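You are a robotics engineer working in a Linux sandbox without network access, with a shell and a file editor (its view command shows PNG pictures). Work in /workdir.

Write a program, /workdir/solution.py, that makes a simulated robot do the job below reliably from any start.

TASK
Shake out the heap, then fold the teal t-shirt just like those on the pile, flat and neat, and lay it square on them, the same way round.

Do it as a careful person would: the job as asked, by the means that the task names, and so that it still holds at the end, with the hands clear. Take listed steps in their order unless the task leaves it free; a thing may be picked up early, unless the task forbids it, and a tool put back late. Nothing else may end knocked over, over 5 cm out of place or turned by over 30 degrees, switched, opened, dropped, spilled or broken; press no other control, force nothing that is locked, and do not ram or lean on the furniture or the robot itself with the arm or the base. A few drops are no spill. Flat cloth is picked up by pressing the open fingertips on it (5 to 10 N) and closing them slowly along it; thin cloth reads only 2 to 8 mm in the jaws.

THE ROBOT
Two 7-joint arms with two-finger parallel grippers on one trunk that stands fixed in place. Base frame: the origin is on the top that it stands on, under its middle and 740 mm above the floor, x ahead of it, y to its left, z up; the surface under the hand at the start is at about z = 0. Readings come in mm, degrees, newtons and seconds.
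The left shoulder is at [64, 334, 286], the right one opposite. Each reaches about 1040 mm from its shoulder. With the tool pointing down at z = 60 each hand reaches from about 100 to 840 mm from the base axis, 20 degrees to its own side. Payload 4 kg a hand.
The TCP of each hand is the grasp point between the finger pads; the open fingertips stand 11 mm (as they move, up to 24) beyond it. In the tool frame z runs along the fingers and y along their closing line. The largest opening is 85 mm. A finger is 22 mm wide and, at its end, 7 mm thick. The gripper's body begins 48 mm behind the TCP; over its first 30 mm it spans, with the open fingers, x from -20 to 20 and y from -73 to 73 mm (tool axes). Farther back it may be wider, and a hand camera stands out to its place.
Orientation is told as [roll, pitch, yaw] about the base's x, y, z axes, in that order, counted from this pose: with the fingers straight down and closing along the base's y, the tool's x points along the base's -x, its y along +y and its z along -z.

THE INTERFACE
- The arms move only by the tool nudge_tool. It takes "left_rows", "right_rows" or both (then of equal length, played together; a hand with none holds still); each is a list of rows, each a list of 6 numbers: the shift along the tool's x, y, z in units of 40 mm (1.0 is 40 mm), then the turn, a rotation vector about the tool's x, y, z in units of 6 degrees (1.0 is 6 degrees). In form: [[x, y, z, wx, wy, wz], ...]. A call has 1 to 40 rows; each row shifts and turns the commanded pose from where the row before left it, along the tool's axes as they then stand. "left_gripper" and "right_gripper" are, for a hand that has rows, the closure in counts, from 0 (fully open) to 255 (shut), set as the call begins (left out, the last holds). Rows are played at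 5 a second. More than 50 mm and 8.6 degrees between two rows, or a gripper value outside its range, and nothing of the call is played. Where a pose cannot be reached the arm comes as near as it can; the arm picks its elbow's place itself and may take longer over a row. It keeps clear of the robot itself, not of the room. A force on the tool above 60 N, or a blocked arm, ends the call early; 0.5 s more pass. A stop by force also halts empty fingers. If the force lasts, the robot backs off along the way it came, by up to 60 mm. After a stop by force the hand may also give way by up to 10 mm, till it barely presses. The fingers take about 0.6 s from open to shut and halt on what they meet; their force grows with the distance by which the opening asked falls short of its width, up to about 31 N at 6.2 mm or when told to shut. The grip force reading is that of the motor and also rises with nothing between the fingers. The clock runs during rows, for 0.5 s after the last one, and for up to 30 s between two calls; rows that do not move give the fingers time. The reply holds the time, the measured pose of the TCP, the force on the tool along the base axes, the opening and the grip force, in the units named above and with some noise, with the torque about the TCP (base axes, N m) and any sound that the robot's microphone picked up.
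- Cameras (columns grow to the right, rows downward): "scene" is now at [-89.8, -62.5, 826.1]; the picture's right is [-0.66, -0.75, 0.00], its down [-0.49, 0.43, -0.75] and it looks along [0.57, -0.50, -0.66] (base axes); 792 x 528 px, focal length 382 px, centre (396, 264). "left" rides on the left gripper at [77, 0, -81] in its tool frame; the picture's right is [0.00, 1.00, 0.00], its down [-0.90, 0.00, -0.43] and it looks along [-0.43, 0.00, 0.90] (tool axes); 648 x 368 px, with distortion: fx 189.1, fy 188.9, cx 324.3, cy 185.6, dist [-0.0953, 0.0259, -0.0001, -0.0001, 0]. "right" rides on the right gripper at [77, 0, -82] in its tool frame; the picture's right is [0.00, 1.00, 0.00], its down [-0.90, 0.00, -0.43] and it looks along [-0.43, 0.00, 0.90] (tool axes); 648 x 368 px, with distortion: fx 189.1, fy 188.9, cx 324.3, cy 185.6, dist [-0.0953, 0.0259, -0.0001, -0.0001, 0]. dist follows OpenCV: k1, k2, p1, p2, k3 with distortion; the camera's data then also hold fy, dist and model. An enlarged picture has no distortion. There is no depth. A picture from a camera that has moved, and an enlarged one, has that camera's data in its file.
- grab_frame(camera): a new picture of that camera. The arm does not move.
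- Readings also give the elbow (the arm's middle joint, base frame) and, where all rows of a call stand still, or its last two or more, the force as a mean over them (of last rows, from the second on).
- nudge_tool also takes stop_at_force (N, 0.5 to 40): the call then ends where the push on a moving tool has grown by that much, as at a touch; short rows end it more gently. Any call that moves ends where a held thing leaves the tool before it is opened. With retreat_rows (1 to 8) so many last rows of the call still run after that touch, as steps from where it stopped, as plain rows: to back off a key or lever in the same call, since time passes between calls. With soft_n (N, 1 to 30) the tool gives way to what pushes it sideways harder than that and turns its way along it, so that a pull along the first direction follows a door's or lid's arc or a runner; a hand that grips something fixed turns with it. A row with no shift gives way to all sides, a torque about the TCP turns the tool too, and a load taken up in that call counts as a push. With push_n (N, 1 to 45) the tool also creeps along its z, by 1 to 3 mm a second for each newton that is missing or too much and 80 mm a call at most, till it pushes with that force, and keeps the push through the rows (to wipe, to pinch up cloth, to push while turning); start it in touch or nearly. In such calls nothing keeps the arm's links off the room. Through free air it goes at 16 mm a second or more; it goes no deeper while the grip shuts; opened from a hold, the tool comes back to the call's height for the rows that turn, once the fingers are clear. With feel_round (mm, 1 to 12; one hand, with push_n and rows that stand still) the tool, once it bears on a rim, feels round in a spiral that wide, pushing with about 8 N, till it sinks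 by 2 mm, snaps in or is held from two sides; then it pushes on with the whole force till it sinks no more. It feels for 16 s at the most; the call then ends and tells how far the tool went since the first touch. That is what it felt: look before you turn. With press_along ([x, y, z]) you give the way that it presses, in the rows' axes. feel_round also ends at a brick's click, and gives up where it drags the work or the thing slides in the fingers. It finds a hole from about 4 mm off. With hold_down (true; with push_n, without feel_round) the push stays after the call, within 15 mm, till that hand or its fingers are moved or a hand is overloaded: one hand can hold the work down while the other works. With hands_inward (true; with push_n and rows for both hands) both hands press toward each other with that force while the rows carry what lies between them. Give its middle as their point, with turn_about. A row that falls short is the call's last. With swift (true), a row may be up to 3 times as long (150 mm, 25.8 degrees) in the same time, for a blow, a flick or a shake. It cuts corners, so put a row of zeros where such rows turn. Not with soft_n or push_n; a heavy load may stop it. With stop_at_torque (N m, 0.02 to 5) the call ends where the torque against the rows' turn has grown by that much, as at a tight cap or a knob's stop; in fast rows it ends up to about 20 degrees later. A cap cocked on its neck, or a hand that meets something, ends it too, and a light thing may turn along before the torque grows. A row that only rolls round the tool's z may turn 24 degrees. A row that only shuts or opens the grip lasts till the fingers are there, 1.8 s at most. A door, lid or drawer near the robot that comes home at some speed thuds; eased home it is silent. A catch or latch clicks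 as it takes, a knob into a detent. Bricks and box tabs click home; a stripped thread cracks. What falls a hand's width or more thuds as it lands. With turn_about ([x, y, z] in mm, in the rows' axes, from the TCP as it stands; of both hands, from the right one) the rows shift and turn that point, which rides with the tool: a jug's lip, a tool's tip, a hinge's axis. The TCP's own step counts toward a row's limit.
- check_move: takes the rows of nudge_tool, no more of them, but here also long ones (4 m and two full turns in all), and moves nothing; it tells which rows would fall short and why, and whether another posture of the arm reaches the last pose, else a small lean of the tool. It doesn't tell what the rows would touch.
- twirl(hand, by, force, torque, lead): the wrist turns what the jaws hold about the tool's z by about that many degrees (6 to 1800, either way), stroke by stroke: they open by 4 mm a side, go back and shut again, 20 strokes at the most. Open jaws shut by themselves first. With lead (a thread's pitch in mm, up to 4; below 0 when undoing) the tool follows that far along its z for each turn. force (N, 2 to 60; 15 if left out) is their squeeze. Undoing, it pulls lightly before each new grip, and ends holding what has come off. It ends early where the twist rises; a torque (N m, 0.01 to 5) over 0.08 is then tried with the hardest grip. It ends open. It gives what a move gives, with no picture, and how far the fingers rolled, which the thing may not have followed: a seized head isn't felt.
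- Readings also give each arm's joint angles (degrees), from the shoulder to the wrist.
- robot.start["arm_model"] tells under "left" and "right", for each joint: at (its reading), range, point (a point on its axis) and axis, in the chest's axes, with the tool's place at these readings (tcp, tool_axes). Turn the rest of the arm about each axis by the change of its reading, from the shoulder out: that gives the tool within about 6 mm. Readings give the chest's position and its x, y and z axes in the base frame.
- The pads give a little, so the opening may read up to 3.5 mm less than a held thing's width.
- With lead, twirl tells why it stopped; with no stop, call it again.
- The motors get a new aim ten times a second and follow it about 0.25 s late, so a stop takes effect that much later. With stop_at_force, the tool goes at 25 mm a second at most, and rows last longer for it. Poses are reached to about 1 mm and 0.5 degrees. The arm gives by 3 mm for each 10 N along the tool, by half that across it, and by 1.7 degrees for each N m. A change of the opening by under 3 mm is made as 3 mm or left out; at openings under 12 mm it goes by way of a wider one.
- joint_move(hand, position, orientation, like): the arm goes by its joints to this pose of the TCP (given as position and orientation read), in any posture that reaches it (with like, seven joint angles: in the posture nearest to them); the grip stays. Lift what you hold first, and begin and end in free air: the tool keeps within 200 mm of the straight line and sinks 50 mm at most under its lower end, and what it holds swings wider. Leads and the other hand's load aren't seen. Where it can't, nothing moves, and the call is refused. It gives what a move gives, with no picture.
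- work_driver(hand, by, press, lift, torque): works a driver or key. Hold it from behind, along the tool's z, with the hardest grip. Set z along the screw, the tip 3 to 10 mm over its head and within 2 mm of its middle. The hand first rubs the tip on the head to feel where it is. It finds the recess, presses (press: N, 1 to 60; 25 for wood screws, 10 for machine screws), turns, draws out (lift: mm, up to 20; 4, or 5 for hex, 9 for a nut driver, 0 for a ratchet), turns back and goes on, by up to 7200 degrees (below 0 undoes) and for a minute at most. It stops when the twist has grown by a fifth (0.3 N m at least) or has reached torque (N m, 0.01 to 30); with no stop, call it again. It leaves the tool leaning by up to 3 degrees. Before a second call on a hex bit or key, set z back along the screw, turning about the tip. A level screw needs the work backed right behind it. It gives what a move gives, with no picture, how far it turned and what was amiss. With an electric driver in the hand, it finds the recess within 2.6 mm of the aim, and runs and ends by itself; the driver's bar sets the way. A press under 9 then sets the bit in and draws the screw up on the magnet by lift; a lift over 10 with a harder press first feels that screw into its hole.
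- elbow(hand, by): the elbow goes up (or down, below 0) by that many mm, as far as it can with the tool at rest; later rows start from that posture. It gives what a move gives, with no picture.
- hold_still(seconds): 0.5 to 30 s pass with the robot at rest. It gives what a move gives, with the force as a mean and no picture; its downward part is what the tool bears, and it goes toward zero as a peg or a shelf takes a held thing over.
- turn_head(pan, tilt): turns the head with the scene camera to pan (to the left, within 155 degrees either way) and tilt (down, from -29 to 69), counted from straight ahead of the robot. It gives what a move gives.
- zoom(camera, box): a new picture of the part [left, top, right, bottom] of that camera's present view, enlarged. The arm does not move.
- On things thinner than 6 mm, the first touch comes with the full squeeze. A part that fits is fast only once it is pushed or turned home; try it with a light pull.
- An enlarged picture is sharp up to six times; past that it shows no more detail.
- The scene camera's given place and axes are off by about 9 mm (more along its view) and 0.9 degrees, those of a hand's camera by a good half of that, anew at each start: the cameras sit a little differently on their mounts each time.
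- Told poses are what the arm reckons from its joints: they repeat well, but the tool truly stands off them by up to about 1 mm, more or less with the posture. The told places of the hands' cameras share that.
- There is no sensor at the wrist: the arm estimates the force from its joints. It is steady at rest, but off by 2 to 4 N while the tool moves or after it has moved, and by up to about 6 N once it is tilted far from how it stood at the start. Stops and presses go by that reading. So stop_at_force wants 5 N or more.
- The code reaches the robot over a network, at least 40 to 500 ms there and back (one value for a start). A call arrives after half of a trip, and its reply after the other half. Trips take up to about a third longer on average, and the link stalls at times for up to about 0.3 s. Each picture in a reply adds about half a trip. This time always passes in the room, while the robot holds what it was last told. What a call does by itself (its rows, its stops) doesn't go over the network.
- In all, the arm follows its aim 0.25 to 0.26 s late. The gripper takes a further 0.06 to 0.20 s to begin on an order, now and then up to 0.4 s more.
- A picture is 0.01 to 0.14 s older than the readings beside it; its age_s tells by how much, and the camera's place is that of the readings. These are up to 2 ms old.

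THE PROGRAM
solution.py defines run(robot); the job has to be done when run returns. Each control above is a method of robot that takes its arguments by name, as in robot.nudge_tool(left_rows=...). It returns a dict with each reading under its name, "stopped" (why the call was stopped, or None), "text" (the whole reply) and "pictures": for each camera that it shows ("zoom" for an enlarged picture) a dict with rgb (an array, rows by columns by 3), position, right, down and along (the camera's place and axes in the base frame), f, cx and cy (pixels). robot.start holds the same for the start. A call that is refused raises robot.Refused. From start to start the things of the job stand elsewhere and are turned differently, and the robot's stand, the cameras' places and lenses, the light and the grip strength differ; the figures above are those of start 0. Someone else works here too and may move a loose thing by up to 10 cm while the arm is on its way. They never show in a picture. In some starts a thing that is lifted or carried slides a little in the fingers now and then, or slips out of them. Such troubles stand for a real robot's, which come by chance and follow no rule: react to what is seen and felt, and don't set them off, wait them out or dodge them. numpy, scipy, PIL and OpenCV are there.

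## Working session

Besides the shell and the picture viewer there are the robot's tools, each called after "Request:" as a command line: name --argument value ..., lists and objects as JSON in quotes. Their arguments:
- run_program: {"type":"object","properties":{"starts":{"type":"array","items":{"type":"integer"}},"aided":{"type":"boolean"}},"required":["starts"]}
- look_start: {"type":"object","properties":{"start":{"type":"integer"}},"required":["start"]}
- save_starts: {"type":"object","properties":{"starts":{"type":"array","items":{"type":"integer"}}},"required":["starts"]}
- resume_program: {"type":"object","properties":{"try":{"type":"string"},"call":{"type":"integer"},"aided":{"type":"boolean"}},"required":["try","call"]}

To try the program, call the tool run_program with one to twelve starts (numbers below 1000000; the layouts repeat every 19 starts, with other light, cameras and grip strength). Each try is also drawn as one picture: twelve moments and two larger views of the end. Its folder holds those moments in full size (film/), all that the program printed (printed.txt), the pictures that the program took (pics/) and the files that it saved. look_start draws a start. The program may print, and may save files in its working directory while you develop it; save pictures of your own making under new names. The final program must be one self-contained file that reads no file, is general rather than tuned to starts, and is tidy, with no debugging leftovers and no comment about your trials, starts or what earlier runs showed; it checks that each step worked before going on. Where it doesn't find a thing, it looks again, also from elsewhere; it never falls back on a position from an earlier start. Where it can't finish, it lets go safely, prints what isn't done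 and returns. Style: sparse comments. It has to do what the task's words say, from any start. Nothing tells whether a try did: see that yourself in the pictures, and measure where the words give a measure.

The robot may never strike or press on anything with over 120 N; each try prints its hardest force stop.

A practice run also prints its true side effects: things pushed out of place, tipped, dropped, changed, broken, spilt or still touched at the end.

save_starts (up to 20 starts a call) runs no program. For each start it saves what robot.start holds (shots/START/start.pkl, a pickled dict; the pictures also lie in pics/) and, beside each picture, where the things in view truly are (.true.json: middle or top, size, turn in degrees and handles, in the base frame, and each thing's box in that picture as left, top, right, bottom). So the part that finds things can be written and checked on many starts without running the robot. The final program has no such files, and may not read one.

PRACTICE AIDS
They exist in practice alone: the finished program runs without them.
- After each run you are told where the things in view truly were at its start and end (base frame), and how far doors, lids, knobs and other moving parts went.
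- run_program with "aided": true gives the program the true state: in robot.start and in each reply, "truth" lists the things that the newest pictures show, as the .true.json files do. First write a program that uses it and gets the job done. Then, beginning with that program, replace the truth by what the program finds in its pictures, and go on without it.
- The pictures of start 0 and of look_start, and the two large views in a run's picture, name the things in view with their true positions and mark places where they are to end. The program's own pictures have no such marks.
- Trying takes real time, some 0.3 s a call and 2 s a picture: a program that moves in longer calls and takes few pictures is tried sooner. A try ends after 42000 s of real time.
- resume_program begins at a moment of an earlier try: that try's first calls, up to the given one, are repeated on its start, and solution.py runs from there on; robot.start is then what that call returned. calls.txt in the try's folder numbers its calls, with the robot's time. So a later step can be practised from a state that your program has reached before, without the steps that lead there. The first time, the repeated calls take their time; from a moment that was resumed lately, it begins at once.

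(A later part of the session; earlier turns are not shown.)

```bash
cd /workdir && cat src/e_rig.py src/f_shape.py
```

```text
class Slipped(Exception):
    pass


class Rig:
    """The robot, with the poses that its hands were last told."""

    def __init__(self, robot):
        self.robot = robot
        self.plan = Planner(robot.start)
        self.now = robot.start
        self.told = {h: self.pose(h) for h in HANDS}

    def pose(self, hand):
        return np.array(self.now[hand + "_position"], float), attitude(np.radians(self.now[hand + "_orientation"])[::-1])

    def joints(self, hand):
        return np.radians(self.now[hand + "_joint angles"])

    def tip(self, hand):
        return tip_of(*self.told[hand])

    def holds(self, hand):
        return 0.6 < self.now[hand + "_opening"] < 30

    def balls(self, hand):
        return self.plan.arms[hand].balls(self.joints(hand))

    def begin(self, hands):
        return {h: (self.joints(h), attitude_of(self.told[h][1])) for h in hands}

    def call(self, name, **arguments):
        reply = getattr(self.robot, name)(**arguments)
        if "left_position" in reply:
            self.now = reply
        return reply

    def rows(self, hand, p, R):
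        p, R = np.vstack([self.told[hand][0], p]), np.concatenate([self.told[hand][1][None], R])
        back = np.swapaxes(R[:-1], -1, -2)
        return np.hstack([(back @ np.diff(p, axis=0)[..., None])[..., 0] / 40, np.degrees(rotvec(back @ R[1:])) / 6])

    def play(self, poses, jaws=None, **options):
        """Plays poses (per hand, one a row). True if all were reached."""
        for i in range(0, len(next(iter(poses.values()))[0]), 40):
            part = {h: (p[i:i + 40], R[i:i + 40]) for h, (p, R) in poses.items()}
            rows = {h: self.rows(h, *part[h]) for h in part}
            arguments = {h + "_rows": r.round(5).tolist() for h, r in rows.items()}
            if any(norm(r[:, :3]).max() > 1.24 or norm(r[:, 3:]).max() > 1.42 for r in rows.values()):
                arguments["swift"] = True
            if jaws is not None:
                arguments.update({h + "_gripper": int(np.clip(round(255 - jaws * 3), 0, 255)) for h in part})
            reached = not self.call("nudge_tool", **arguments, **options)["stopped"]
            for h, (p, R) in part.items():
                here, axes = self.pose(h)
                reached = reached and norm(here - p[-1]) < 15 and norm(rotvec(axes.T @ R[-1])) < 0.1
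                self.told[h] = (p[-1], R[-1])
            if not reached:
                self.told.update({h: self.pose(h) for h in part})
                return False
        return True

    def sweep(self, ways, speed=230.0, **options):
        """Goes through finely spaced poses, with the hands in step."""
        spin_rate = np.clip(np.asarray(speed) / 28, 8, 16)
        times = np.max([np.maximum(norm(np.diff(p, axis=0)) * 5 / speed, np.degrees(norm(rotvec(np.swapaxes(R[:-1], -1, -2) @ R[1:]))) / spin_rate)
                        for p, R in ways.values()], 0)
        times = np.r_[0, np.cumsum(times + 1e-6)]
        n = int(np.ceil(times[-1]))
        s = np.interp(np.arange(1, n + 1) / n * times[-1], times, np.arange(len(times)))
        i = np.minimum(s.astype(int), len(times) - 2)
        f = (s - i)[:, None]
        return self.play({h: (p[i] * (1 - f) + p[i + 1] * f, R[i] @ rotmat(f * rotvec(np.swapaxes(R[i], -1, -2) @ R[i + 1])))
                          for h, (p, R) in ways.items()}, **options)

    def glide(self, goals, speed=230.0, **options):
        """Leads the fingertips through points; goals holds per hand the points and their attitudes (or None)."""
        ways = {}
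        for h, (tips, angles) in goals.items():
            tips, first = np.atleast_2d(tips), attitude_of(self.told[h][1])
            angles = np.tile(first, (len(tips), 1)) if angles is None else np.atleast_2d(angles)
            first[0] = angles[0, 0] + wrap(first[0] - angles[0, 0])
            along = steps([10] * len(tips))
            R = attitude(along @ np.vstack([first, angles]))
            ways[h] = tcp_for(along @ np.vstack([self.tip(h), tips]), R), R
        return self.sweep(ways, np.repeat(np.broadcast_to(speed, len(tips)), 10), **options)

    def jaws(self, hands, opening, rows=3):
        creep = np.outer(np.arange(1, rows + 1) * 0.4, UP)
        return self.play({h: (self.told[h][0] + creep, np.tile(self.told[h][1], (rows, 1, 1))) for h in hands}, jaws=opening)

    def travel(self, hand, goal):
        """Takes a hand through free air to the posture goal."""
        arm = self.plan.arms[hand]
        for _ in range(2):
            stops = self.plan.route(hand, self.joints(hand), goal, self.balls(OTHER[hand]))
            for q in [] if stops is None else stops:
                p, R = arm.forward(q)[:2]
                try:
                    self.call("joint_move", hand=hand, position=p.tolist(), like=np.degrees(q).tolist(),
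                              orientation=np.degrees(attitude_of(R))[::-1].tolist())
                except self.robot.Refused:
                    break
                finally:
                    self.told[hand] = self.pose(hand)
                if np.degrees(np.abs(self.joints(hand) - q).max()) > 20:
                    break
            if np.degrees(np.abs(self.joints(hand) - goal).max()) <= 20 and norm(self.told[hand][0] - arm.forward(goal)[0]) < 15:
                return True
        return False

    def arrange(self, goals):
        """Takes the arms to their postures one by one; one makes way where the other is held up."""
        arms = self.plan.arms
        there = {h: np.abs(self.joints(h) - q).max() < 0.01 for h, q in goals.items()}
        for attempt in range(5):
            for h in sorted(goals, key=lambda h: -gap_between(arms[h].balls(goals[h]), self.balls(OTHER[h]))):
                there[h] = there[h] or self.travel(h, goals[h])
            if all(there.values()):
                return
            held_up = [h for h in goals if not there[h]][attempt % 2 - 1 if not any(there.values()) else 0]
            mover = held_up if attempt in (1, 3) else OTHER[held_up]
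            other = OTHER[mover]
            between = self.joints(other) + np.linspace(0, 1, 8)[:, None] * (goals[other] - self.joints(other))
            if self.travel(mover, self.plan.aside(mover, self.joints(mover), arms[other].balls(between), must=True)):
                there[mover] = False
        raise Failed("the arms found no way")

    def get_ready(self, plan):
        goals = {h: s.way[0] for h, s in plan.items()}
        for h, s in plan.items():
            if OTHER[h] not in goals:
                goals[OTHER[h]] = self.plan.aside(OTHER[h], self.joints(OTHER[h]), self.plan.arms[h].balls(s.way))
        self.arrange(goals)

    def follow(self, plan, first, last=None, **options):
        part = slice(first, last)
        speeds = [k.speed for k in next(iter(plan.values())).keys[part]]
        return self.glide({h: (s.tips[part], s.angles[part]) for h, s in plan.items()}, speeds, **options)

    def pinch(self, plan, jaws):
        """From above the second key: sets the fingers down there and shuts them."""
        self.get_ready(plan)
        if not self.glide({h: (s.tips[1] + 30 * UP, s.angles[1]) for h, s in plan.items()}, 120.0, jaws=jaws):
            raise Slipped
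        self.glide({h: (s.tips[1], s.angles[1]) for h, s in plan.items()}, 40.0)
        self.jaws(plan, 0)
        if not all(self.holds(h) for h in plan):
            raise Slipped

    def let_go(self, hands, opening=30, rise=100):
        self.jaws(hands, opening)
        self.glide({h: (self.tip(h) + rise * UP, None) for h in hands})

    def perform(self, plan, jaws=40, release=30):
        """Pinches at the second key, carries to the last but one, lets go and draws back."""
        try:
            self.pinch(plan, jaws)
        except Slipped:
            self.let_go(plan, jaws)
            return False
        done = self.follow(plan, 2, -1) and all(self.holds(h) for h in plan)
        if not done:
            self.finish(plan)
        self.jaws(plan, release)
        self.follow(plan, -1) if done else self.glide({h: (self.tip(h) + max(110 - self.tip(h)[2], 1) * UP, None) for h in plan})
        return done

    def finish(self, plan):
        """After a stop: goes on from the nearest key while a hand still has the cloth."""
        for _ in range(2):
            away = sum(norm(s.tips[2:-1] - self.tip(h)) for h, s in plan.items())
            if not any(self.holds(h) for h in plan) or self.follow(plan, 2 + min(away.argmin() + 1, len(away) - 1), -1):
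                return


def disc(radius):
    n = 2 * int(radius) + 1
    return cv2.getStructuringElement(cv2.MORPH_ELLIPSE, (n, n))


def pile_cover(pile, view, grid, z):
    """The cells that the pile covers or hides in a view's plane at height z."""
    eye = view.frame()[0]
    corners = pile.world(np.array([8, 8, -pile.length - 8, -pile.length - 8]), np.array([1, -1, -1, 1]) * (pile.width / 2 + 8))
    points = np.vstack([eye[:2] + (corners - eye[:2]) * (eye[2] - z) / (eye[2] - h) for h in (0, pile.height)])
    hull = cv2.convexHull(grid.index(points)[:, ::-1].round().astype(np.int32))
    return cv2.fillConvexPoly(np.zeros((grid.n, grid.n), np.uint8), hull, 1) > 0


class Sight:
    """A teal thing as it shows from above, on a plane at height z: the largest, or the one nearest to a point."""

    def __init__(self, view, wood, room, middle, z, near=None, reach=440, cell=2.0):
        self.view, self.z = view, z
        self.grid = grid = Grid(middle, reach, cell)
        self.rgb, seen = view.top(grid, z)
        tint = tints(self.rgb)
        free = room.inside(grid.xy) > -30
        covered = pile_cover(room.pile, view, grid, z) if room.pile and near is None else np.zeros_like(free)
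        teal = cv2.morphologyEx((is_teal(tint, wood) & free & ~covered).astype(np.uint8), cv2.MORPH_OPEN, disc(1))
        if teal.sum() * cell ** 2 < 5000:
            raise LookupError
        teal = cv2.dilate(teal, disc(5 / cell)) & (tint - wood > (0.35, 0.5)).all(-1) & ~covered
        light = self.rgb.mean(-1)
        around = cv2.morphologyEx(teal, cv2.MORPH_CLOSE, disc(40 / cell)) > 0
        pale = around & seen & ~covered & (tint[..., 1] - wood[1] > 0.3) & (light > 1.6 * np.median(light[teal > 0]))
        cloth = cv2.morphologyEx(teal | pale, cv2.MORPH_CLOSE, disc(2))
        _, labels, stats, centres = cv2.connectedComponentsWithStats(cloth)
        areas = stats[1:, cv2.CC_STAT_AREA] * cell ** 2
        merit = areas if near is None else -norm(centres[1:, ::-1] - grid.index(near)) - 1e4 * (areas < 5000)
        self.mask = ndimage.binary_fill_holes(labels == 1 + merit.argmax())
        self.ink = pale & self.mask
        self.unknown = ~self.mask & (covered | (~seen & ~is_wood(tint, wood)))
        self.depth = grid.depth(self.mask)
        self.outline = grid.outline(self.mask)
        self.area, self.inked = self.mask.sum() * cell ** 2, self.ink.sum() * cell ** 2
        self.middle = grid.xy[self.mask].mean(0)
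        self.blind = grid.read(cv2.dilate(self.unknown.astype(np.float32), disc(3)), self.outline) > 0.5

    def inset(self, xy):
        return self.grid.read(self.depth, xy)

    def tips(self, radius=36, blunt=0.44):
        """Points that stick out of the outline: place, way into the cloth, and share of cloth around them."""
        k = disc(radius / self.grid.cell).astype(np.float32)
        sums = [self.grid.read(cv2.filter2D(self.mask * w.astype(np.float32), -1, k / k.sum()), self.outline)
                for w in (np.ones_like(self.depth), self.grid.xy[..., 0], self.grid.xy[..., 1])]
        share, inward = sums[0], unit(np.stack(sums[1:], -1) / sums[0][:, None] - self.outline)
        lowest = ndimage.minimum_filter1d(share, int(radius / self.grid.cell) + 1, mode="wrap")
        return [(self.outline[i], inward[i], share[i]) for i in np.flatnonzero((share == lowest) & (share < blunt) & ~self.blind)]

    def hems(self):
        """Edges that look like the hem, best first: misfit, frame (u into the cloth) and corners (v > 0 first)."""
        found, tips = [], self.tips(28, 0.43)
        for i, j in zip(*np.triu_indices(len(tips), 1)):
            a, b = tips[i][0], tips[j][0]
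            span = norm(a - b)
            if not 235 < span < 335:
                continue
            if left_of(b - a) @ (tips[i][1] + tips[j][1]) < 0:
                a, b = b, a
            frame = Frame((a + b) / 2, bearing(left_of(b - a)))
            t = np.linspace(-0.45, 0.45, 19)
            edge = np.abs(self.inset(frame.world(0 * t, span * t))).clip(0, 30).mean()
            sides = [np.abs(self.inset(frame.world(50 + 100 * t, s * span / 2 + 0 * t))).clip(0, 25).mean() for s in (1, -1)]
            found.append((edge + 0.4 * sum(sides) + abs(span - 303) / 6, frame, np.array([a, b])))
        return sorted(found, key=lambda f: f[0])


def as_stack(sight, height):
    """The seen thing as a folded shirt with its print away from the collar, and how well a rectangle fits it."""
    (x, y), (a, b), angle = cv2.minAreaRect(sight.outline.astype(np.float32))
    middle, angle = np.array([x, y]), np.radians(angle)
    ink = sight.grid.xy[sight.ink].mean(0) - middle if sight.inked > 300 else heading(angle + np.pi / 2 * (b > a))
    turns = int(np.argmin([ink @ heading(angle + k * np.pi / 2) for k in range(4)]))
    angle += turns * np.pi / 2
    for _ in range(2):
        u, v = Frame(middle, angle).local(sight.outline).T
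        lines = [np.polyfit(u[side], v[side], 1) for side in ((np.abs(u) < 0.7 * u.max()) & (v * s > 0) for s in (1, -1))]
        angle += np.arctan(np.mean([line[0] for line in lines]))
    u, v = Frame(middle, angle).local(sight.outline).T
    fold, collar = np.median(u[(np.abs(v) < 0.7 * v.max()) & (u < 0)]), np.percentile(u, 99)
    width = lines[0][1] - lines[1][1]
    stack = Stack(Frame(middle, angle).world(collar, (lines[0][1] + lines[1][1]) / 2), angle, collar - fold, width, height)
    return stack, np.abs(stack.distance(sight.outline)).mean()


def dense(points, step=8.0):
    along = np.r_[0, np.cumsum(norm(np.diff(points, axis=0)))]
    return np.stack([np.interp(np.arange(0, along[-1], step), along, c) for c in points.T], -1)


class Pattern:
    """The spread shirt's outline, laid where it agrees best with what is seen (u from the hem to the collar)."""

    CURVE = np.vstack([OUTLINE, OUTLINE[-2::-1] * (1, -1)])
    EDGE = dense(CURVE, 6.0)
    INWARD = -left_of(unit(np.gradient(EDGE, axis=0)))

    def __init__(self, sight):
        self.sight, grid = sight, Grid(sight.middle, 440, 6.0)
        depth = sight.inset(grid.xy)
        rim = np.stack(np.gradient(depth, grid.cell), -1) * np.exp(-0.5 * (depth / 7) ** 2)[..., None]
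        image, small, found = np.dstack([rim, depth > 0]).astype(np.float32), Grid((0, 0), 300, 6.0), []
        for angle in np.radians(np.arange(0, 360, 4)):
            frame, kernel = Frame((0, 0), angle).moved(-230), np.zeros((small.n, small.n, 3), np.float32)
            cells = small.index(frame.world(*self.EDGE.T)).round().astype(np.int32)
            kernel[..., 2] = 0.15 * cv2.fillPoly(np.zeros((small.n, small.n), np.uint8), [cells[:, ::-1].copy()], 1)
            np.add.at(kernel, (*cells.T, slice(2)), Frame((0, 0), angle).world(*self.INWARD.T))
            score = cv2.matchTemplate(image, kernel, cv2.TM_CCORR)
            i = np.unravel_index(score.argmax(), score.shape)
            found.append((score[i], np.r_[grid.xy[i] + 300, angle]))
        fit = optimize.least_squares(lambda x: sight.inset(Frame(x[:2], x[2]).moved(-230).world(*self.EDGE.T)), max(found, key=lambda f: f[0])[1],
                                     loss="arctan", f_scale=9, x_scale=(1, 1, 0.005), max_nfev=30)
        self.frame, self.off = Frame(fit.x[:2], fit.x[2]).moved(-230), fit.fun
        self.match = (np.abs(self.off) < 9).mean()
        inner = self.frame.local(sight.grid.xy[sight.mask][::5]).astype(np.float32)
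        self.stray = np.mean([cv2.pointPolygonTest(self.CURVE.astype(np.float32), tuple(p.tolist()), True) < -12 for p in inner[::4]])
```

```bash
cd /workdir && cat src/g_job.py dbg.py exp.py; cat ed.py lg.sh lk.py sn.py offl.py
```

```text
PILE_HEIGHT = 42.0
ROUGH = (60, 35, 14)


class Job:
    def __init__(self, robot):
        self.rig = Rig(robot)
        self.plan = self.rig.plan
        self.mounts = {camera: np.zeros(6) for camera in ("scene",) + HANDS}
        self.wood, self.close_views = {}, []

    def view(self, camera, picture=None):
        picture = picture or self.rig.call("grab_frame", camera=camera)["pictures"][camera]
        return View(picture, camera, self.mounts, robot_balls(self.plan.arms, {h: self.rig.joints(h) for h in HANDS}, camera))

    def learn_wood(self, view):
        grid = Grid(view.frame()[0], 600, 6.0)
        rgb, seen = view.top(grid)
        tint, where = tints(rgb), seen & (self.plan.room.inside(grid.xy) > 20)
        if where.sum() > 500:
            self.wood[view.camera] = wood_tint(tint, where)
        return self.wood[view.camera]

    def look_round(self):
        """Finds the table with the head's camera; the head turns back only as far as the walls leave room."""
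        def glance(pan):
            self.rig.call("turn_head", pan=pan, tilt=62)
            return self.view("scene")

        views = [self.view("scene", self.rig.robot.start["pictures"]["scene"])] + [glance(pan) for pan in (-70, 0, 70)]
        room = find_table(views)
        for side in (1, -1):
            pans = side * np.arange(70, 146, 5)
            front = heading(np.radians(pans))
            free = np.minimum(*[room.from_wall(HEAD[:2] + 105 * front + s * 45 * left_of(front)) for s in (1, -1)]) > 20
            far = pans[max(np.cumprod(free).sum() - 1, 0)]
            if abs(far) > 100:
                views.append(glance(int(far)))
        self.rig.call("turn_head", pan=0, tilt=62)
        return views

    def teal_places(self, views):
        grid = Grid((0, 0), 1100, 6.0)
        teal = sum(is_teal(tints(v.top(grid, 20)[0]), self.learn_wood(v)) for v in views) * (self.plan.room.inside(grid.xy) > 0) > 0
        _, _, stats, centres = cv2.connectedComponentsWithStats(cv2.morphologyEx(teal.astype(np.uint8), cv2.MORPH_OPEN, disc(1)))
        return [grid.origin + grid.cell * c[::-1] for s, c in zip(stats[1:], centres[1:]) if s[cv2.CC_STAT_AREA] * grid.cell ** 2 > 3000]

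    def overlook(self, points, hands=HANDS):
        """Brings a hand's camera over the points; gives its picture."""
        rig, points = self.rig, at(points, 0)
        for cost, q, eye, hand in sorted((self.plan.viewpoint(h, rig.joints(h), points) + (h,) for h in hands), key=lambda o: o[0]):
            other = OTHER[hand]
            try:
                rig.arrange({hand: q, other: self.plan.aside(other, rig.joints(other), self.plan.arms[hand].balls(q)[None], (eye, points))})
            except Failed:
                continue
            return self.view(hand)
        raise Failed("no camera could be brought over the table")

    def enlarge(self, view, points):
        uv, (h, w) = view.project(points), view.rgb.shape[:2]
        low, high = np.maximum(uv.min(0) - 14, 0), np.minimum(uv.max(0) + 14, (w, h))
        box = [int(c) for c in np.r_[low, high]]
        return self.view(view.camera, self.rig.call("zoom", camera=view.camera, box=box)["pictures"]["zoom"])

    def look(self, points, z, pile=False, hands=HANDS):
        """The shirt (or the pile), expected within the points, from above."""
        for _ in range(3):
            wide = self.overlook(points, hands)
            wood, middle = self.learn_wood(wide), points.mean(0)
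            rough = Sight(wide, wood, self.plan.room, middle, z, middle if pile else None, 600, 4.0)
            points = dense(rough.outline, 40)
            if norm(rough.middle - wide.frame()[0][:2]) < 230 and rough.blind.mean() < 0.3:
                break
        close = self.enlarge(wide, at(rough.outline, z))
        self.close_views.append(close)
        return Sight(close, wood, self.plan.room, rough.middle, z, rough.middle if pile else None)

    def survey(self):
        views = self.look_round()
        self.plan.room = find_table(views)
        calibrate(views, self.plan.room, self.mounts)
        self.plan.room = room = find_table(views)
        sights = [self.look(ring(place, 150), PILE_HEIGHT, True) for place in self.teal_places(views)]
        if len(sights) < 2:
            raise Failed("the heap and the pile were not both found")
        fits = [as_stack(s, PILE_HEIGHT) for s in sights]
        order = np.argsort([fit[1] + 10 * (s.inked < 1000) for s, fit in zip(sights, fits)])
        room.pile, heap = fits[order[0]][0], sights[order[1]]
        self.sites = best_sites(self.plan, heap.middle)
        bare = self.sites[0][1].world(200, 0)
        for hand in HANDS:
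            try:
                wide = self.overlook(ring(bare, 200), [hand])
            except Failed:
                continue
            self.learn_wood(wide)
            self.close_views.append(self.enlarge(wide, at(ring(bare, 260), 0)))
        calibrate(views + self.close_views, room, self.mounts)
        room.pile = as_stack(self.look(ring(room.pile.middle, 150), PILE_HEIGHT, True), PILE_HEIGHT)[0]
        return self.look(ring(heap.middle, 150), 15)

    def carry(self, starts, places, drop, **options):
        """Takes the cloth by one of starts and lays it by one of places (cost, keys per hand); gives where it was led."""
        plan, ways = self.plan, []
        for extra, start in starts:
            for cost, end in places:
                if set(end) == set(start):
                    ways.append((extra + cost + float(plan.strain(start)) + wringing(start, end), extra + cost, start, end))
        found = [(extra + 0.3 * strain, goals) for _, extra, start, end in sorted(ways, key=lambda w: w[0])[:5] for strain, goals in bridges(plan, start, end, drop)]
        best = best_of(plan, sorted(found, key=lambda f: f[0]))
        if best is None or best.fault > 0:
            return None
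        return self.rig.perform(best, **options), np.array([k.tip[:2] for s in best.values() for k in s.keys[-5:]])

    def trail(self, sight):
        """Lifts the shirt by a tip, shakes it and trails it out on the table."""
        plan, starts, places = self.plan, [], []
        for point, inward, share in sight.tips():
            key = Key(at(point + 14 * inward, 0), bearing(inward) + np.pi / 2, ROUGH)
            starts += [(12 * share + plan.rng.random(), {h: taking(key) + [Key(at(key.tip + at(40 * inward, 0), 330), key.yaw, FREE, 300.0)]}) for h in HANDS]
        for hand in HANDS:
            places += [(c, {hand: trailing(line)}) for c, line in trail_lines(plan, hand, self.sites[0][1])]
        return self.carry(starts, places, 500, jaws=45)

    def stretch(self, sight):
        """Lifts the shirt by two far tips and lays it down between them."""
        tips, pairs = sight.tips(), []
        for i, j in zip(*np.triu_indices(len(tips), 1)):
            pairs.append((-norm(tips[i][0] - tips[j][0]) / 40 + 10 * (tips[i][2] + tips[j][2]), tips[i], tips[j]))
        _, a, b = min(pairs, key=lambda p: p[0])
        span = norm(a[0] - b[0]) - 28
        if span < 340:
            return None
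        keys = [Key(at(p + 14 * inward, 0), bearing(inward) + np.pi / 2, ROUGH) for p, inward, _ in (a, b)]
        starts = [(0, {h: taking(k) + [Key(at(k.tip, 260), bearing(a[0] - b[0]) + np.pi / 2 + np.pi * round((k.yaw - bearing(a[0] - b[0])) / np.pi - 0.5), LOOSE, 300.0)]
                       for h, k in zip(pair, keys)}) for pair in PAIRS]
        places = [(c, both(pair, lambda s: spreading(frame, s, span))) for pair in PAIRS for c, frame in spread_places(self.plan, pair, span, self.sites[0][1])]
        return self.carry(starts, places, 350, jaws=45)

    def hang(self, grips, places, drop):
        """Lifts the shirt by two points (the cloth lies to the left of the way from the first to the second) and lays it
        at one of places (cost, frame, whether it is turned over)."""
        span, options = norm(grips[0] - grips[1]), []
        hold = Frame(np.mean(grips, 0), bearing(left_of(grips[1] - grips[0])))
        for pair in PAIRS:
            start = both(pair, lambda s: lifting(hold, grips[(1 - s) // 2], s, span, drop))
            for cost, place, flip in places:
                end = both(pair[::-1] if flip else pair, lambda s: laying(place, s, span, drop))
                options.append((cost + float(self.plan.strain(start) + self.plan.strain(end)) * 0.5 + wringing(start, end), cost, start, end))
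        found = [(0.5 * cost + 0.3 * strain, goals) for _, cost, start, end in sorted(options, key=lambda w: w[0])[:5] for strain, goals in bridges(self.plan, start, end, drop)]
        best = best_of(self.plan, sorted(found, key=lambda f: f[0]))
        if best.fault > 0:
            return None
        return self.rig.perform(best, jaws=36), np.array([k.tip[:2] for s in best.values() for k in s.keys[-5:]])

import pickle, time, sys, os, traceback
np.set_printoptions(precision=1,suppress=True,linewidth=170)
T0=time.time()
_LOG=open('log.txt','w')
_print=print
def log(*a): _print('%5.0f'%(time.time()-T0),*a,file=_LOG,flush=True)
class D: truth=None; n=0; calls=0
def shirt_truth():
    t=[t for t in D.truth or [] if t['name']=='teal t-shirt']
    return t[0] if t else None
_call=Rig.call
def call(self,name,**a):
    D.calls+=1
    try: r=_call(self,name,**a)
    except self.robot.Refused as e:
        log('  refused',name,str(e)[:200]); raise
    if r.get('truth'): D.truth=r['truth']
    if r.get('stopped'): log('  stopped',D.calls,name,r['stopped'])
    return r
Rig.call=call
_play=Rig.play
def play(self,poses,jaws=None,**o):
    ok=_play(self,poses,jaws,**o)
    if not ok: log('  short',D.calls,[(h,(self.pose(h)[0]-poses[h][0][-1]).round()) for h in poses],[(h,self.now[h+'_position'],self.now[h+'_joint angles'],self.now[h+'_contact_force'],'free %.0f'%self.plan.clearance(h,self.balls(h))) for h in poses],'gap %.0f'%gap_between(self.balls('left'),self.balls('right')))
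    return ok
Rig.play=play
_perform=Rig.perform
def perform(self,plan,**o):
    log(' perform at call',D.calls,'t %.0f'%self.now['time_s'],'cost %.1f'%plan.cost,*['%s %s>%s a%s'%(h[0],s.tips[1].round(),s.tips[-2].round(),np.degrees(s.angles[1]-(s.keys[1].yaw,0,0)).round()) for h,s in plan.items()])
    pickle.dump({h:dict(tips=s.tips,angles=s.angles,way=s.way) for h,s in plan.items()},open('plan%03d.pkl'%D.calls,'wb'))
    ok=_perform(self,plan,**o); log(' done',ok,'call',D.calls,'t %.0f'%self.now['time_s']); return ok
Rig.perform=perform
_jaws=Rig.jaws
def jaws(self,hands,opening,**o):
    before=[self.now[h+'_opening'] for h in hands]; F=[self.now[h+'_contact_force'][2] for h in hands]
    ok=_jaws(self,hands,opening,**o); log('  jaws',opening,before,'>',[self.now[h+'_opening'] for h in hands],'Fz',F,[self.now[h+'_contact_force'][2] for h in hands]); return ok
Rig.jaws=jaws
_travel=Rig.travel
def travel(self,hand,goal):
    ok=_travel(self,hand,goal); off=np.degrees(np.abs(self.joints(hand)-goal).max())
    if not ok or off>8: log('  travel',hand,ok,'off %.0f'%off,np.degrees(self.joints(hand)).round(),np.degrees(goal).round())
    return ok
Rig.travel=travel
_look=Job.look
def look(self,points,z,pile=False,hands=HANDS):
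    s=_look(self,points,z,pile,hands); D.n+=1
    t=shirt_truth()
    log('look',D.n,'call',D.calls,s.view.camera,'mid',s.middle,'area %.0f ink %.0f blind %.2f'%(s.area,s.inked,s.blind.mean()),'eye',s.view.frame()[0].round(), '' if not t else 'top %s open %s'%(t.get('top_z'),t.get('lies_open')))
    pic=dict(s.view.picture); pic['rgb']=np.array(pic['rgb'])
    pickle.dump(dict(pic=pic,cam=s.view.camera,mounts=dict(self.mounts),balls=s.view.balls,wood=self.wood[s.view.camera],z=z,mid=s.middle,pile=pile,truth=D.truth,call=D.calls,
                     room=room_data(self.plan.room)),open('look%02d.pkl'%D.n,'wb'))
    return s
Job.look=look
def room_data(r):
    p=r.pile
    return (r.middle,r.axes,r.half,r.walls),p and (p.origin,float(p.angle),p.length,p.width,p.height)
def save_state(job):
    pickle.dump(dict(room=room_data(job.plan.room),mounts=job.mounts,wood=job.wood,sites=[(c,s.origin,float(s.angle)) for c,s in job.sites],arm_model=job.rig.robot.start['arm_model']),open('state.pkl','wb'))
def resumed(robot,folder):
    S=pickle.load(open('/workdir/runs/'+folder+'/state.pkl','rb'))
    robot.start=dict(robot.hold_still(seconds=0.5),arm_model=S['arm_model'])
    job=Job(robot); job.plan.room=Room(*S['room'][0]); job.plan.room.pile=Stack(*S['room'][1]); job.mounts.update(S['mounts']); job.wood=S['wood']
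    job.sites=[(c,Frame(o,a)) for c,o,a in S['sites']]; save_state(job)
    return job
def variant():
    for i in range(100):
        try: os.close(os.open('/tmp/claim_%d'%i,os.O_CREAT|os.O_EXCL)); log('variant',i); return i
        except FileExistsError: pass
def guarded(f):
    def run(robot):
        try: f(robot)
        except Exception: log(traceback.format_exc()); _print('ERR',traceback.format_exc()[-300:])
    return run
def snap(job,point,name,r=330):
    v=np.asarray(point,float)-np.array([-100,0,826.])
    job.rig.call('turn_head',pan=float(np.degrees(bearing(v))),tilt=float(np.clip(np.degrees(np.arctan2(-v[2],norm(v[:2]))),-29,69)))
    px=int(382*r/norm(v))
    pic=job.rig.call('zoom',camera='scene',box=[396-px,max(264-px,0),396+px,min(264+px,528)])['pictures']['zoom']
    cv2.imwrite('snap_%s.png'%name,np.array(pic['rgb'])[:,:,::-1])
@guarded
def run(robot):
    r=robot.start
    log(r['text'])
    job=resumed(robot,'028_start0'); rig=job.rig
    for h in HANDS:
        b=rig.balls(h); log(h,np.degrees(rig.joints(h)),job.plan.clearance(h,b),job.plan.room.from_wall(b)-Arm.RADII,b[:,2])
    log(gap_between(rig.balls('left'),rig.balls('right')),job.plan.room.walls)
    snap(job,(250,-520,420),'a',500)
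    for h in HANDS: cv2.imwrite('snap_%s.png'%h,np.array(rig.call('grab_frame',camera=h)['pictures'][h]['rgb'])[:,:,::-1])
import re
def sub(f,a,b):
    f='/workdir/src/'+f; s=open(f).read(); assert s.count(a)==1,(f,a,s.count(a)); open(f,'w').write(s.replace(a,b))
def between(f,a,b,new):
    f='/workdir/src/'+f; s=open(f).read(); assert s.count(a)==1,(f,a,s.count(a)); i=s.index(a); j=s.index(b,i+1) if b else len(s); open(f,'w').write(s[:i]+new+s[j:])
#!/bin/bash
for d in "$@"; do echo "== $d"; sed 's/np.float64//g;s/array//g' $d/log.txt | cut -c1-260; done
from offl import *
import sys
first=int(sys.argv[1]); cols=int(sys.argv[2]); size=int(sys.argv[3]); rows=[]
for d in sys.argv[4:]:
    fs=sorted(glob.glob(d+'/look*.pkl'))
    fs=fs[first:] 
    ims=[]
    for f in fs:
        s=loadlook(f); im,g=lookim(s,size=size,label=d.split('start')[1]+':'+f[-6:-4]+' A%.0f'%(s.area/1000))
        for h in s.hems()[:1]:
            cv2.polylines(im,[pix(g,h[2])],False,(0,255,0),1); cv2.putText(im,'%.0f'%h[0],tuple(pix(g,h[1].origin).tolist()),0,0.5,(0,255,0))
        ims.append(im[:size-1,:size-1])
    while len(ims)%cols: ims.append(np.zeros((size-1,size-1,3),'u1'))
    rows+=ims
tile(rows,cols)
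from offl import *
import sys
ims=[]
S=int(sys.argv[2])
for d in sys.argv[3:]:
    for f in sorted(glob.glob(d+'/snap_*.png')+glob.glob(d+'/look*.pkl'),key=os.path.getmtime):
        if f.endswith('png'):
            im=cv2.resize(cv2.imread(f),(S,S),interpolation=cv2.INTER_AREA); cv2.putText(im,f.split('snap_')[1][:-4],(3,14),0,0.5,(0,255,255),1)
        else:
            s=loadlook(f); im=cv2.resize(lookim(s,size=S,label=f[-6:-4]+' A%.0f'%(s.area/1000))[0],(S,S))
        ims.append(im)
tile(ims,int(sys.argv[1]))
import glob,json,pickle,time,os
for f in sorted(glob.glob('/workdir/src/[a-y]_*.py')): exec(compile(open(f).read(),f,'exec'))
np.set_printoptions(precision=1,suppress=True,linewidth=170)
def loadpic(path):
    p=json.load(open(path[:-4]+'.json')); p['rgb']=cv2.imread(path)[:,:,::-1].copy(); return p
def startof(i): return pickle.load(open(f'/workdir/shots/{i%19}/start.pkl','rb'))
def show(im): return np.ascontiguousarray(np.clip(im,0,255).astype('u1')[::-1,::-1,::-1])
def pix(grid,xy): 
    i=grid.n-1-grid.index(np.asarray(xy,float)); return np.round(i[...,::-1]).astype(np.int32)
def tile(ims,cols,out='v/a.png'):
    ims=list(ims)
    while len(ims)%cols: ims.append(ims[0]*0)
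    cv2.imwrite(out,np.vstack([np.hstack(ims[i:i+cols]) for i in range(0,len(ims),cols)]))
def layout(i):
    i%=19
    P=Planner(startof(i)); P.room=Room(*pickle.load(open('/workdir/rooms.pkl','rb'))[i])
    x,y,a=pickle.load(open('/workdir/piles.pkl','rb'))[0][i]; a=np.radians(a)
    P.room.pile=Stack(np.array([x,y])+114.5*heading(a),a,229,189,42)
    return P
def base_map(P,g):
    r=P.room
    im=np.zeros((g.n,g.n,3))+40
    im[r.inside(g.xy)>0]=(170,130,90); im[r.from_wall(g.xy)<0]=(120,120,120)
    im[P.from_robot(g.xy)<0]=(0,0,0); im[r.from_pile(g.xy)<0]=(0,120,130)
    if r.pile: im[norm(g.xy-r.pile.origin)<20]=(255,0,0)
    return show(im)
def draw_arms(im,g,P,qs):
    B=[(b,r,h) for h,q in qs.items() for b,r in zip(P.arms[h].balls(q),Arm.RADII)]
    for b,r,h in sorted(B,key=lambda t:t[0][2]):
        c=int(80+b[2]/4); col=(c,c//3,c//3) if h=='left' else (c//3,c//3,c)
        cv2.circle(im,tuple(pix(g,b[:2]).tolist()),int(r/g.cell),col,-1); cv2.circle(im,tuple(pix(g,b[:2]).tolist()),int(r/g.cell),(0,0,0),1)
    return im
def loadlook(f):
    L=pickle.load(open(f,'rb')); room=Room(*L['room'][0])
    if L['room'][1]: room.pile=Stack(*L['room'][1])
    v=View(L['pic'],L['cam'],L['mounts'],L['balls'])
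    s=Sight(v,L['wood'],room,L['mid'],L['z'],L['mid'] if L['pile'] else None)
    t=[t for t in L['truth'] or [] if t['name']=='teal t-shirt']
    s.truth=t[0] if t else None; s.L=L; s.room=room
    return s
def lookim(s,reach=300,size=380,label='',marks=True):
    g=Grid(s.middle,reach,2*reach/size); rgb,_=s.view.top(g,s.z)
    im=show(rgb*min(2.2,95/np.median(s.rgb[s.mask].mean(-1))))
    if marks:
        if s.truth:
            for k,c in enumerate(s.truth['own_corners']+[s.truth['neck']]): cv2.circle(im,tuple(pix(g,c[:2]).tolist()),3,((0,0,255),(0,0,255),(0,255,255),(0,255,255),(255,0,255))[k],-1)
        for p in pix(g,s.outline[::6]): 
            if 0<=p[0]<g.n and 0<=p[1]<g.n: im[p[1],p[0]]=(255,255,255)
    cv2.putText(im,label,(3,14),0,0.5,(0,255,255),1)
    return im,g
```

View /workdir/start0/pics/000_scene.png

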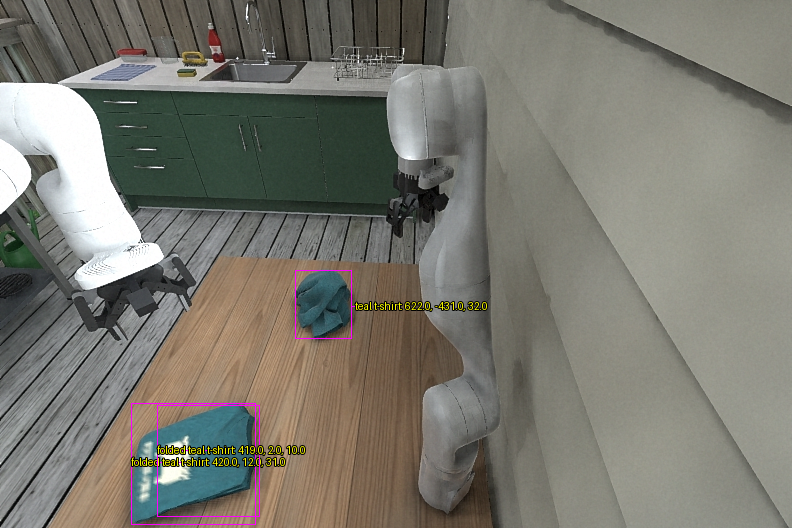

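```bash
cd /workdir && ls runs | tr '\n' ' ' | cut -c1-2500; echo; for d in runs/02[0-5]*; do echo $d; ls $d | tr '\n' ' '; ls $d/pics | wc -l; done; ls old
```

```text
002_start0 003_start0 004_start0 004_start1 004_start2 004_start3 004_start4 004_start5 004_start6 004_start7 004_start8 004_start9 005_start10 005_start11 005_start12 005_start13 005_start14 005_start15 005_start16 005_start17 005_start18 006_start18 007_start10 008_start12 008_start4 008_start9 009_start111 009_start16 009_start35 009_start54 009_start73 009_start92 010_start10 010_start105 010_start124 010_start143 010_start29 010_start48 010_start67 010_start86 011_start48 012_start48 013_start48 014_start48 015_start48 016_start48 017_start48 018_start48 019_start48 020_start48 021_start48 022_start48 023_start48 024_start48 025_start48 026_start0 026_start10 026_start14 026_start2 026_start4 026_start5 027_start0 028_start0 028_start1 028_start10 028_start12 028_start14 028_start15 028_start2 028_start3 028_start4 028_start5 028_start7 028_start8 029_start0 

runs/020_start48
calls.txt film film.png log.txt pics printed.txt solution.py 4
runs/021_start48
calls.txt film film.png log.txt pics printed.txt solution.py 8
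runs/022_start48
calls.txt film film.png log.txt pics printed.txt solution.py 8
runs/023_start48
calls.txt film film.png log.txt pics printed.txt solution.py 8
runs/024_start48
calls.txt film film.png log.txt pics printed.txt solution.py 8
runs/025_start48
calls.txt film film.png log.txt pics printed.txt solution.py 4
a_kin.py
b_move.py
c_see.py
dbg.py
src_026
```

```bash
cd /workdir && for d in 020 021 022 023 024 025; do echo == $d; ls runs/${d}_start48/pics | grep png | tr '\n' ' '; echo; cut -c1-220 runs/${d}_start48/log.txt | tail -12; done; tail -60 runs/025_start48/solution.py
```

```text
== 020
185_scene.png 186_zoom.png 
variant 0
plan right cost 0.10 fault 0.00 [[268.0, -11.0, -14.0], [268.0, -11.0, -14.0]]
plan left cost 0.58 fault 0.00 [[268.0, -34.0, 0.0], [268.0, -34.0, 0.0]]
shut l t 305.5 real 36 [215.6 -84.2   2.7] F [0.2 2.6 4.3] open 2.8 q [  33.   47.  -29.  138.    3.  -27. -140.]
shut r t 305.5 real 36 [ 214.  -218.     4.6] F [-1.8  1.  10.3] open 2.5 q [ 35.  34.  -1. 135.   1.  28.  49.]
over l t 309.6 real 78 [582.4 -96.8  21.3] F [-2.2 -0.2 -1.4] open 2.8 q [   4.   64.  -43.   79.   14.   30. -122.]
over r t 309.6 real 78 [ 583.2 -231.2   24.1] F [ 1.5  0.8 -2.8] open 2.5 q [20. 50.  7. 81.  6. 55. 66.]
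plan right cost 0.00 fault 0.00 [[110.0, -0.0, 0.0], [110.0, -0.0, 0.0]]
plan left cost 0.00 fault 0.00 [[166.0, -0.0, 0.0], [166.0, -0.0, 0.0]]
[{'name': 'teal t-shirt', 'centre': [504.0, -157.0, 14.0], 'corners': [[623.0, -85.0, 5.0], [419.0, -61.0, 18.0], [401.0, -245.0, 18.0], [592.0, -255.0, 26.0]], 'top_z': 42.0, 'own_corners': [[598.0, -219.0, 20.0], [607.
still r t 329.7 real 122 [ 520.  -499.9  400. ] F [ 0.1 -0.2 -4.5] open 45.3 q [-19.  26.   3.  52.  -2. 102. -49.]
== 021
194_scene.png 195_zoom.png 202_scene.png 203_zoom.png 
variant 0
plan right cost 0.00 fault 0.00 [[86.0, 0.0, 0.0], [86.0, 0.0, 0.0]]
down l t 334.5 real 147 [420.3 399.9 399.3] F [-0.5  0.6 -0.6] open 45.0 q [-12.   7.  -1.  77.   0.  96.  25.]
down r t 334.5 real 147 [ 591.3 -161.3    2.2] F [2.  1.3 4.9] open 54.9 q [  19.   51.    3.   81.   -4.   48. -109.]
shut l t 336.2 real 168 [420.3 400.1 399.2] F [-0.4  0.6 -0.5] open 45.0 q [-12.   7.  -1.  77.   0.  96.  25.]
shut r t 336.2 real 168 [ 591.5 -160.6    5.9] F [-0.3 -0.7  4.9] open 3.7 q [  19.   51.    3.   82.   -4.   48. -109.]
up l t 339.1 real 197 [420.3 399.9 399.3] F [-0.5  0.7 -0.6] open 45.0 q [-12.   7.  -1.  77.   0.  96.  25.]
up r t 339.1 real 197 [ 559.9 -161.8  264. ] F [ 0.9 -0.6 -2.9] open 3.7 q [  21.   32.    4.   67.   -2.   82. -111.]
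plan right cost 0.00 fault 0.00 [[62.0, -0.0, 0.0], [62.0, -0.0, 0.0]]
plan left cost 0.00 fault 0.00 [[-41.0, -0.0, 0.0], [-41.0, -0.0, 0.0]]
[{'name': 'teal t-shirt', 'centre': [489.0, -156.0, 14.0], 'corners': [[650.0, -90.0, 5.0], [359.0, -118.0, 11.0], [334.0, -182.0, 15.0], [619.0, -239.0, 13.0]], 'top_z': 59.0, 'own_corners': [[424.0, -123.0, 33.0], [452
== 022
194_scene.png 195_zoom.png 201_scene.png 202_zoom.png 
variant 1
plan right cost 0.00 fault 0.00 [[86.0, 0.0, 0.0], [86.0, 0.0, 0.0]]
down l t 333.7 real 9 [420.3 399.9 399.3] F [-0.5  0.9 -0.5] open 45.0 q [-12.   7.  -1.  77.   0.  96.  25.]
down r t 333.7 real 9 [ 410.5 -155.8    1.2] F [-0.4 -0.5 -0.5] open 54.2 q [  26.   38.   -0.  117.    0.   26. -121.]
shut l t 335.3 real 32 [420.4 400.1 399.2] F [-0.6  0.9 -0.6] open 45.0 q [-12.   7.  -1.  77.   0.  96.  25.]
shut r t 335.3 real 32 [ 412.3 -155.9    4.8] F [2.4 0.7 2.2] open 4.7 q [  26.   37.   -0.  117.    0.   26. -121.]
up l t 338.2 real 72 [420.4 400.  399.1] F [-0.6  0.9 -0.6] open 45.0 q [-12.   7.  -1.  77.   0.  96.  25.]
up r t 338.2 real 72 [ 389.2 -155.7  264.9] F [ 0.6  1.2 -3. ] open 4.3 q [  26.   10.   -2.   98.    0.   71. -123.]
plan right cost 0.00 fault 0.00 [[62.0, -0.0, 0.0], [62.0, -0.0, 0.0]]
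plan left cost 0.00 fault 0.00 [[-41.0, -0.0, 0.0], [-41.0, -0.0, 0.0]]
[{'name': 'teal t-shirt', 'centre': [514.0, -147.0, 18.0], 'corners': [[617.0, -68.0, 32.0], [395.0, -68.0, 1.0], [398.0, -204.0, 9.0], [579.0, -224.0, 23.0]], 'top_z': 48.0, 'own_corners': [[466.0, -165.0, 4.0], [470.0,
== 023
198_scene.png 199_zoom.png 206_scene.png 207_zoom.png 
variant 2
plan right cost 0.04 fault 0.00 [[266.0, 10.0, 0.0], [266.0, 10.0, 0.0]]
plan left cost 0.12 fault 0.00 [[266.0, -18.0, 0.0], [266.0, -18.0, 0.0]]
down l t 344.2 real 20 [ 597.1 -104.6    2.5] F [-2.5  2.8  2.2] open 53.9 q [  29.   62.   -6.   60.  -15.   51. -109.]
down r t 344.2 real 20 [ 587.9 -217.8    3.1] F [-0.6 -2.9  6.3] open 55.2 q [ 3. 49. -5. 89. -9. 42. 87.]
shut l t 346.8 real 76 [ 596.7 -105.4    6. ] F [-1.1  1.6  2.9] open 5.9 q [  29.   61.   -6.   60.  -15.   51. -108.]
shut r t 346.8 real 76 [ 589.6 -217.8    7.5] F [ 0.4 -1.9  8.4] open 6.8 q [ 2. 48. -5. 89. -9. 41. 87.]
up l t 349.9 real 130 [ 560.6 -104.1  264.8] F [-2.4  1.6 -3.3] open 5.6 q [  31.   45.   -3.   44.  -14.   83. -118.]
up r t 349.9 real 130 [ 559.6 -218.7  264.9] F [ 0.1  0.5 -1.5] open 4.7 q [ 3. 26. -4. 76. -8. 75. 80.]
plan right cost 0.00 fault 0.00 [[158.0, -0.0, 0.0], [158.0, -0.0, 0.0]]
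plan left cost 0.00 fault 0.00 [[191.0, -0.0, 0.0], [191.0, -0.0, 0.0]]
[{'name': 'teal t-shirt', 'centre': [426.0, -164.0, 15.0], 'corners': [[511.0, -73.0, 14.0], [306.0, -74.0, 11.0], [311.0, -253.0, 7.0], [499.0, -247.0, 16.0]], 'top_z': 46.0, 'own_corners': [[328.0, -215.0, 18.0], [306.
== 024
195_scene.png 196_zoom.png 202_scene.png 203_zoom.png 
variant 0
plan right cost 0.03 fault 0.00 [[87.0, -8.0, 0.0], [87.0, -8.0, 0.0]]
plan left cost 0.08 fault 0.00 [[267.0, -15.0, 0.0], [267.0, -15.0, 0.0]]
down l t 337.1 real 15 [412.3 -89.2   4.4] F [-0.3  1.9  6.2] open 40.3 q [  43.   45.   -0.   98.  -24.   29. -109.]
down r t 337.1 real 15 [ 405.4 -226.8    3.8] F [ 1.  -0.4  4.4] open 41.5 q [  6.  35.  -5. 125. -15.  18. -89.]
shut l t 338.7 real 64 [414.5 -89.8   6.7] F [0.5 1.8 5.9] open 5.6 q [  43.   45.   -0.   98.  -24.   29. -109.]
shut r t 338.7 real 64 [ 407.  -227.3    6.9] F [ 1.4 -1.   8.7] open 4.7 q [  6.  35.  -5. 125. -15.  19. -89.]
up l t 342.4 real 138 [393.4 -88.2 257.1] F [-0.6  0.7 -1.9] open 5.3 q [  49.   24.    7.   83.  -16.   64. -124.]
up r t 342.4 real 138 [ 386.4 -226.4  255.2] F [-0.5 -1.6 -1.7] open 4.3 q [  9.   6.  -1. 106.  -8.  68. -99.]
plan right cost 0.00 fault 0.00 [[158.0, -0.0, 0.0], [158.0, -0.0, 0.0]]
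plan left cost 0.00 fault 0.00 [[191.0, -0.0, 0.0], [191.0, -0.0, 0.0]]
[{'name': 'teal t-shirt', 'centre': [507.0, -148.0, 14.0], 'corners': [[607.0, -67.0, 23.0], [396.0, -49.0, 8.0], [390.0, -220.0, 1.0], [597.0, -244.0, 11.0]], 'top_z': 35.0, 'own_corners': [[430.0, -247.0, 11.0], [449.0
== 025
184_scene.png 185_zoom.png 
variant 0
plan right cost 0.00 fault 0.00 [[266.0, -0.0, 0.0], [266.0, -0.0, 0.0]]
plan left cost 0.31 fault 0.00 [[266.0, -30.0, 0.0], [266.0, -30.0, 0.0]]
shut l t 304.4 real 69 [ 617.3 -104.2    2.4] F [-1.8  1.1  2.7] open 3.7 q [ 21.  63.  -9.  63. -28.  47. -92.]
shut r t 304.4 real 69 [ 605.2 -225.5    5.2] F [-1.2  0.6  6.7] open 4.7 q [10. 51. -1. 82.  1. 47. 74.]
over l t 308.6 real 174 [244.1 -87.7  19.1] F [-2.1  0.7  0.8] open 3.7 q [ 22.  46. -30. 119. -45.  15. -83.]
over r t 308.6 real 174 [ 237.6 -211.6   18.3] F [ 0.9  0.8 -1.1] open 4.3 q [ 18.  31.  -8. 136.  -5.  25.  66.]
plan right cost 0.00 fault 0.00 [[274.0, 0.0, 0.0], [274.0, 0.0, 0.0]]
plan left cost 0.00 fault 0.00 [[46.0, -0.0, 0.0], [46.0, -0.0, 0.0]]
[{'name': 'teal t-shirt', 'centre': [310.0, -152.0, 15.0], 'corners': [[401.0, -63.0, 17.0], [211.0, -75.0, 33.0], [227.0, -244.0, 2.0], [401.0, -249.0, 22.0]], 'top_z': 62.0, 'own_corners': [[230.0, -194.0, 9.0], [232.0
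still r t 326.6 real 243 [ 519.4 -499.2  400.5] F [ 1.4 -0.1 -3.7] open 45.6 q [-19.  26.   3.  52.  -2. 103. 115.]
        st=sts[h]=g.plan.stroke(h,K,begin=g.begin(h),counts=counts,others=oth)
        if st.fault>0: print('carry',h,'cost %.2f fault %.2f'%(st.cost,st.fault),np.degrees(st.angles).round().tolist())
    if max(st.fault for st in sts.values())>2: raise Failed('carry fault')
    ok=g.glide({h:(st.tips[1:],st.angles[1:]) for h,st in sts.items()},**kw)
    if not ok: print('carry short',g.now['stopped'])
    return sts
def room16(): return Room(np.array([-235.,-30]),np.eye(2),np.array([725.,405]),[(np.array([0,-1.]),440)])
_LOG=open('log.txt','w')
_print=print
def print(*a,**k):
    k.pop('flush',None); _print(*a,file=_LOG,flush=True,**k)
def room10():
    ax=np.array([[.707,-.707],[.707,.707]]); return Room(np.array([-45.,65])@ax,ax,np.array([725.,405]),[(-ax[1],345)])
def shut(g,hands,jaws=0,n=3):
    P={}
    for h in hands:
        p,R=g.told[h]; P[h]=(p+np.outer(np.arange(1,n+1)*0.5,UP),np.tile(R,(n,1,1)))
    g.play(P,jaws=jaws)
ANY=dict(turn=(-150,150),lean=(-85,85),roll=(-60,60))
_model=None
def resumed(robot):
    if 'arm_model' not in robot.start:
        print('start keys',list(robot.start))
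        r=robot.hold_still(seconds=0.5)
        s=pickle.load(open('/workdir/shots/0/start.pkl','rb'))
        robot.start=dict(r,arm_model=s['arm_model'])
def park(g,L=(420,400,400),R=(420,-560,400)):
    for h,p in (('right',R),('left',L)):
        reach(g,h,[Key(p,turn=(-180,180),lean=(-30,30)),Key(np.array(p)-[0,0,20])])
F=dict(turn=(-30,30),lean=(-85,85),roll=(-60,60))
def room_of(i): return Room(*pickle.load(open('/workdir/rooms.pkl','rb'))[i%19])
def variant():
    import os
    for i in range(100):
        try: os.close(os.open('/tmp/claim_%d'%i,os.O_CREAT|os.O_EXCL)); print('variant',i); return i
        except FileExistsError: pass
def pinch(g,pts,yaws,jaws=40,z=0,above=110):
    for h in pts: reach(g,h,[Key(at(pts[h],above),turn=yaws[h],lean=(-40,40)),Key(at(pts[h],z))],jaws=jaws)
    g.glide({h:(at(pts[h],z),None) for h in pts}); shut(g,list(pts))
def letgo(g,hands,jaws=40,d=(0,0,110)):
    shut(g,hands,jaws); g.glide({h:(g.tip(h)+d,None) for h in hands})
def arc(a,b,hf=0.85,n=6,zend=10):
    a,b=np.array(a,float),np.array(b,float); r=norm(b-a)/2
    return [at(a+(b-a)*(1-np.cos(t))/2,hf*r*np.sin(t)+zend*t/np.pi) for t in np.linspace(0,np.pi,n+1)[1:]]
def run(robot):
    resumed(robot); V=variant()
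    g=Rig(robot); d=Dbg(g); g.plan.room=room_of(10)
    u=heading(np.radians(-2))
    A={'left':np.array([618.,-104]),'right':np.array([604.,-226])}
    B={'left':np.array([245.,-88]),'right':np.array([238.,-212])}
    reach(g,'right',[Key(at(A['right'],110),turn=86,lean=(0,3)),Key(at(A['right'],0))],jaws=40)
    reach(g,'left',[Key(at(A['left'],110),turn=86,lean=(30,40)),Key(at(A['left'],0))],jaws=40)
    g.glide({h:(at(A[h],0),None) for h in HANDS}); shut(g,HANDS); d.say('shut')
    T=dict(turn=(-1,1),roll=(-14,14))
    K={h:[Key(q,**T) for q in arc(A[h],B[h],hf=0.75,zend=18)] for h in HANDS}
    carry(g,K,speed=180); d.say('over')
    letgo(g,HANDS,25,at(-u*15,100))
    park(g,R=(520,-500,400))
    p=d.shot(); d.zoom(p,[330,-150,0],170); print([t for t in d.truth if 'teal' in t['name']])
    g.call('hold_still',seconds=1); d.say('still','right')
```

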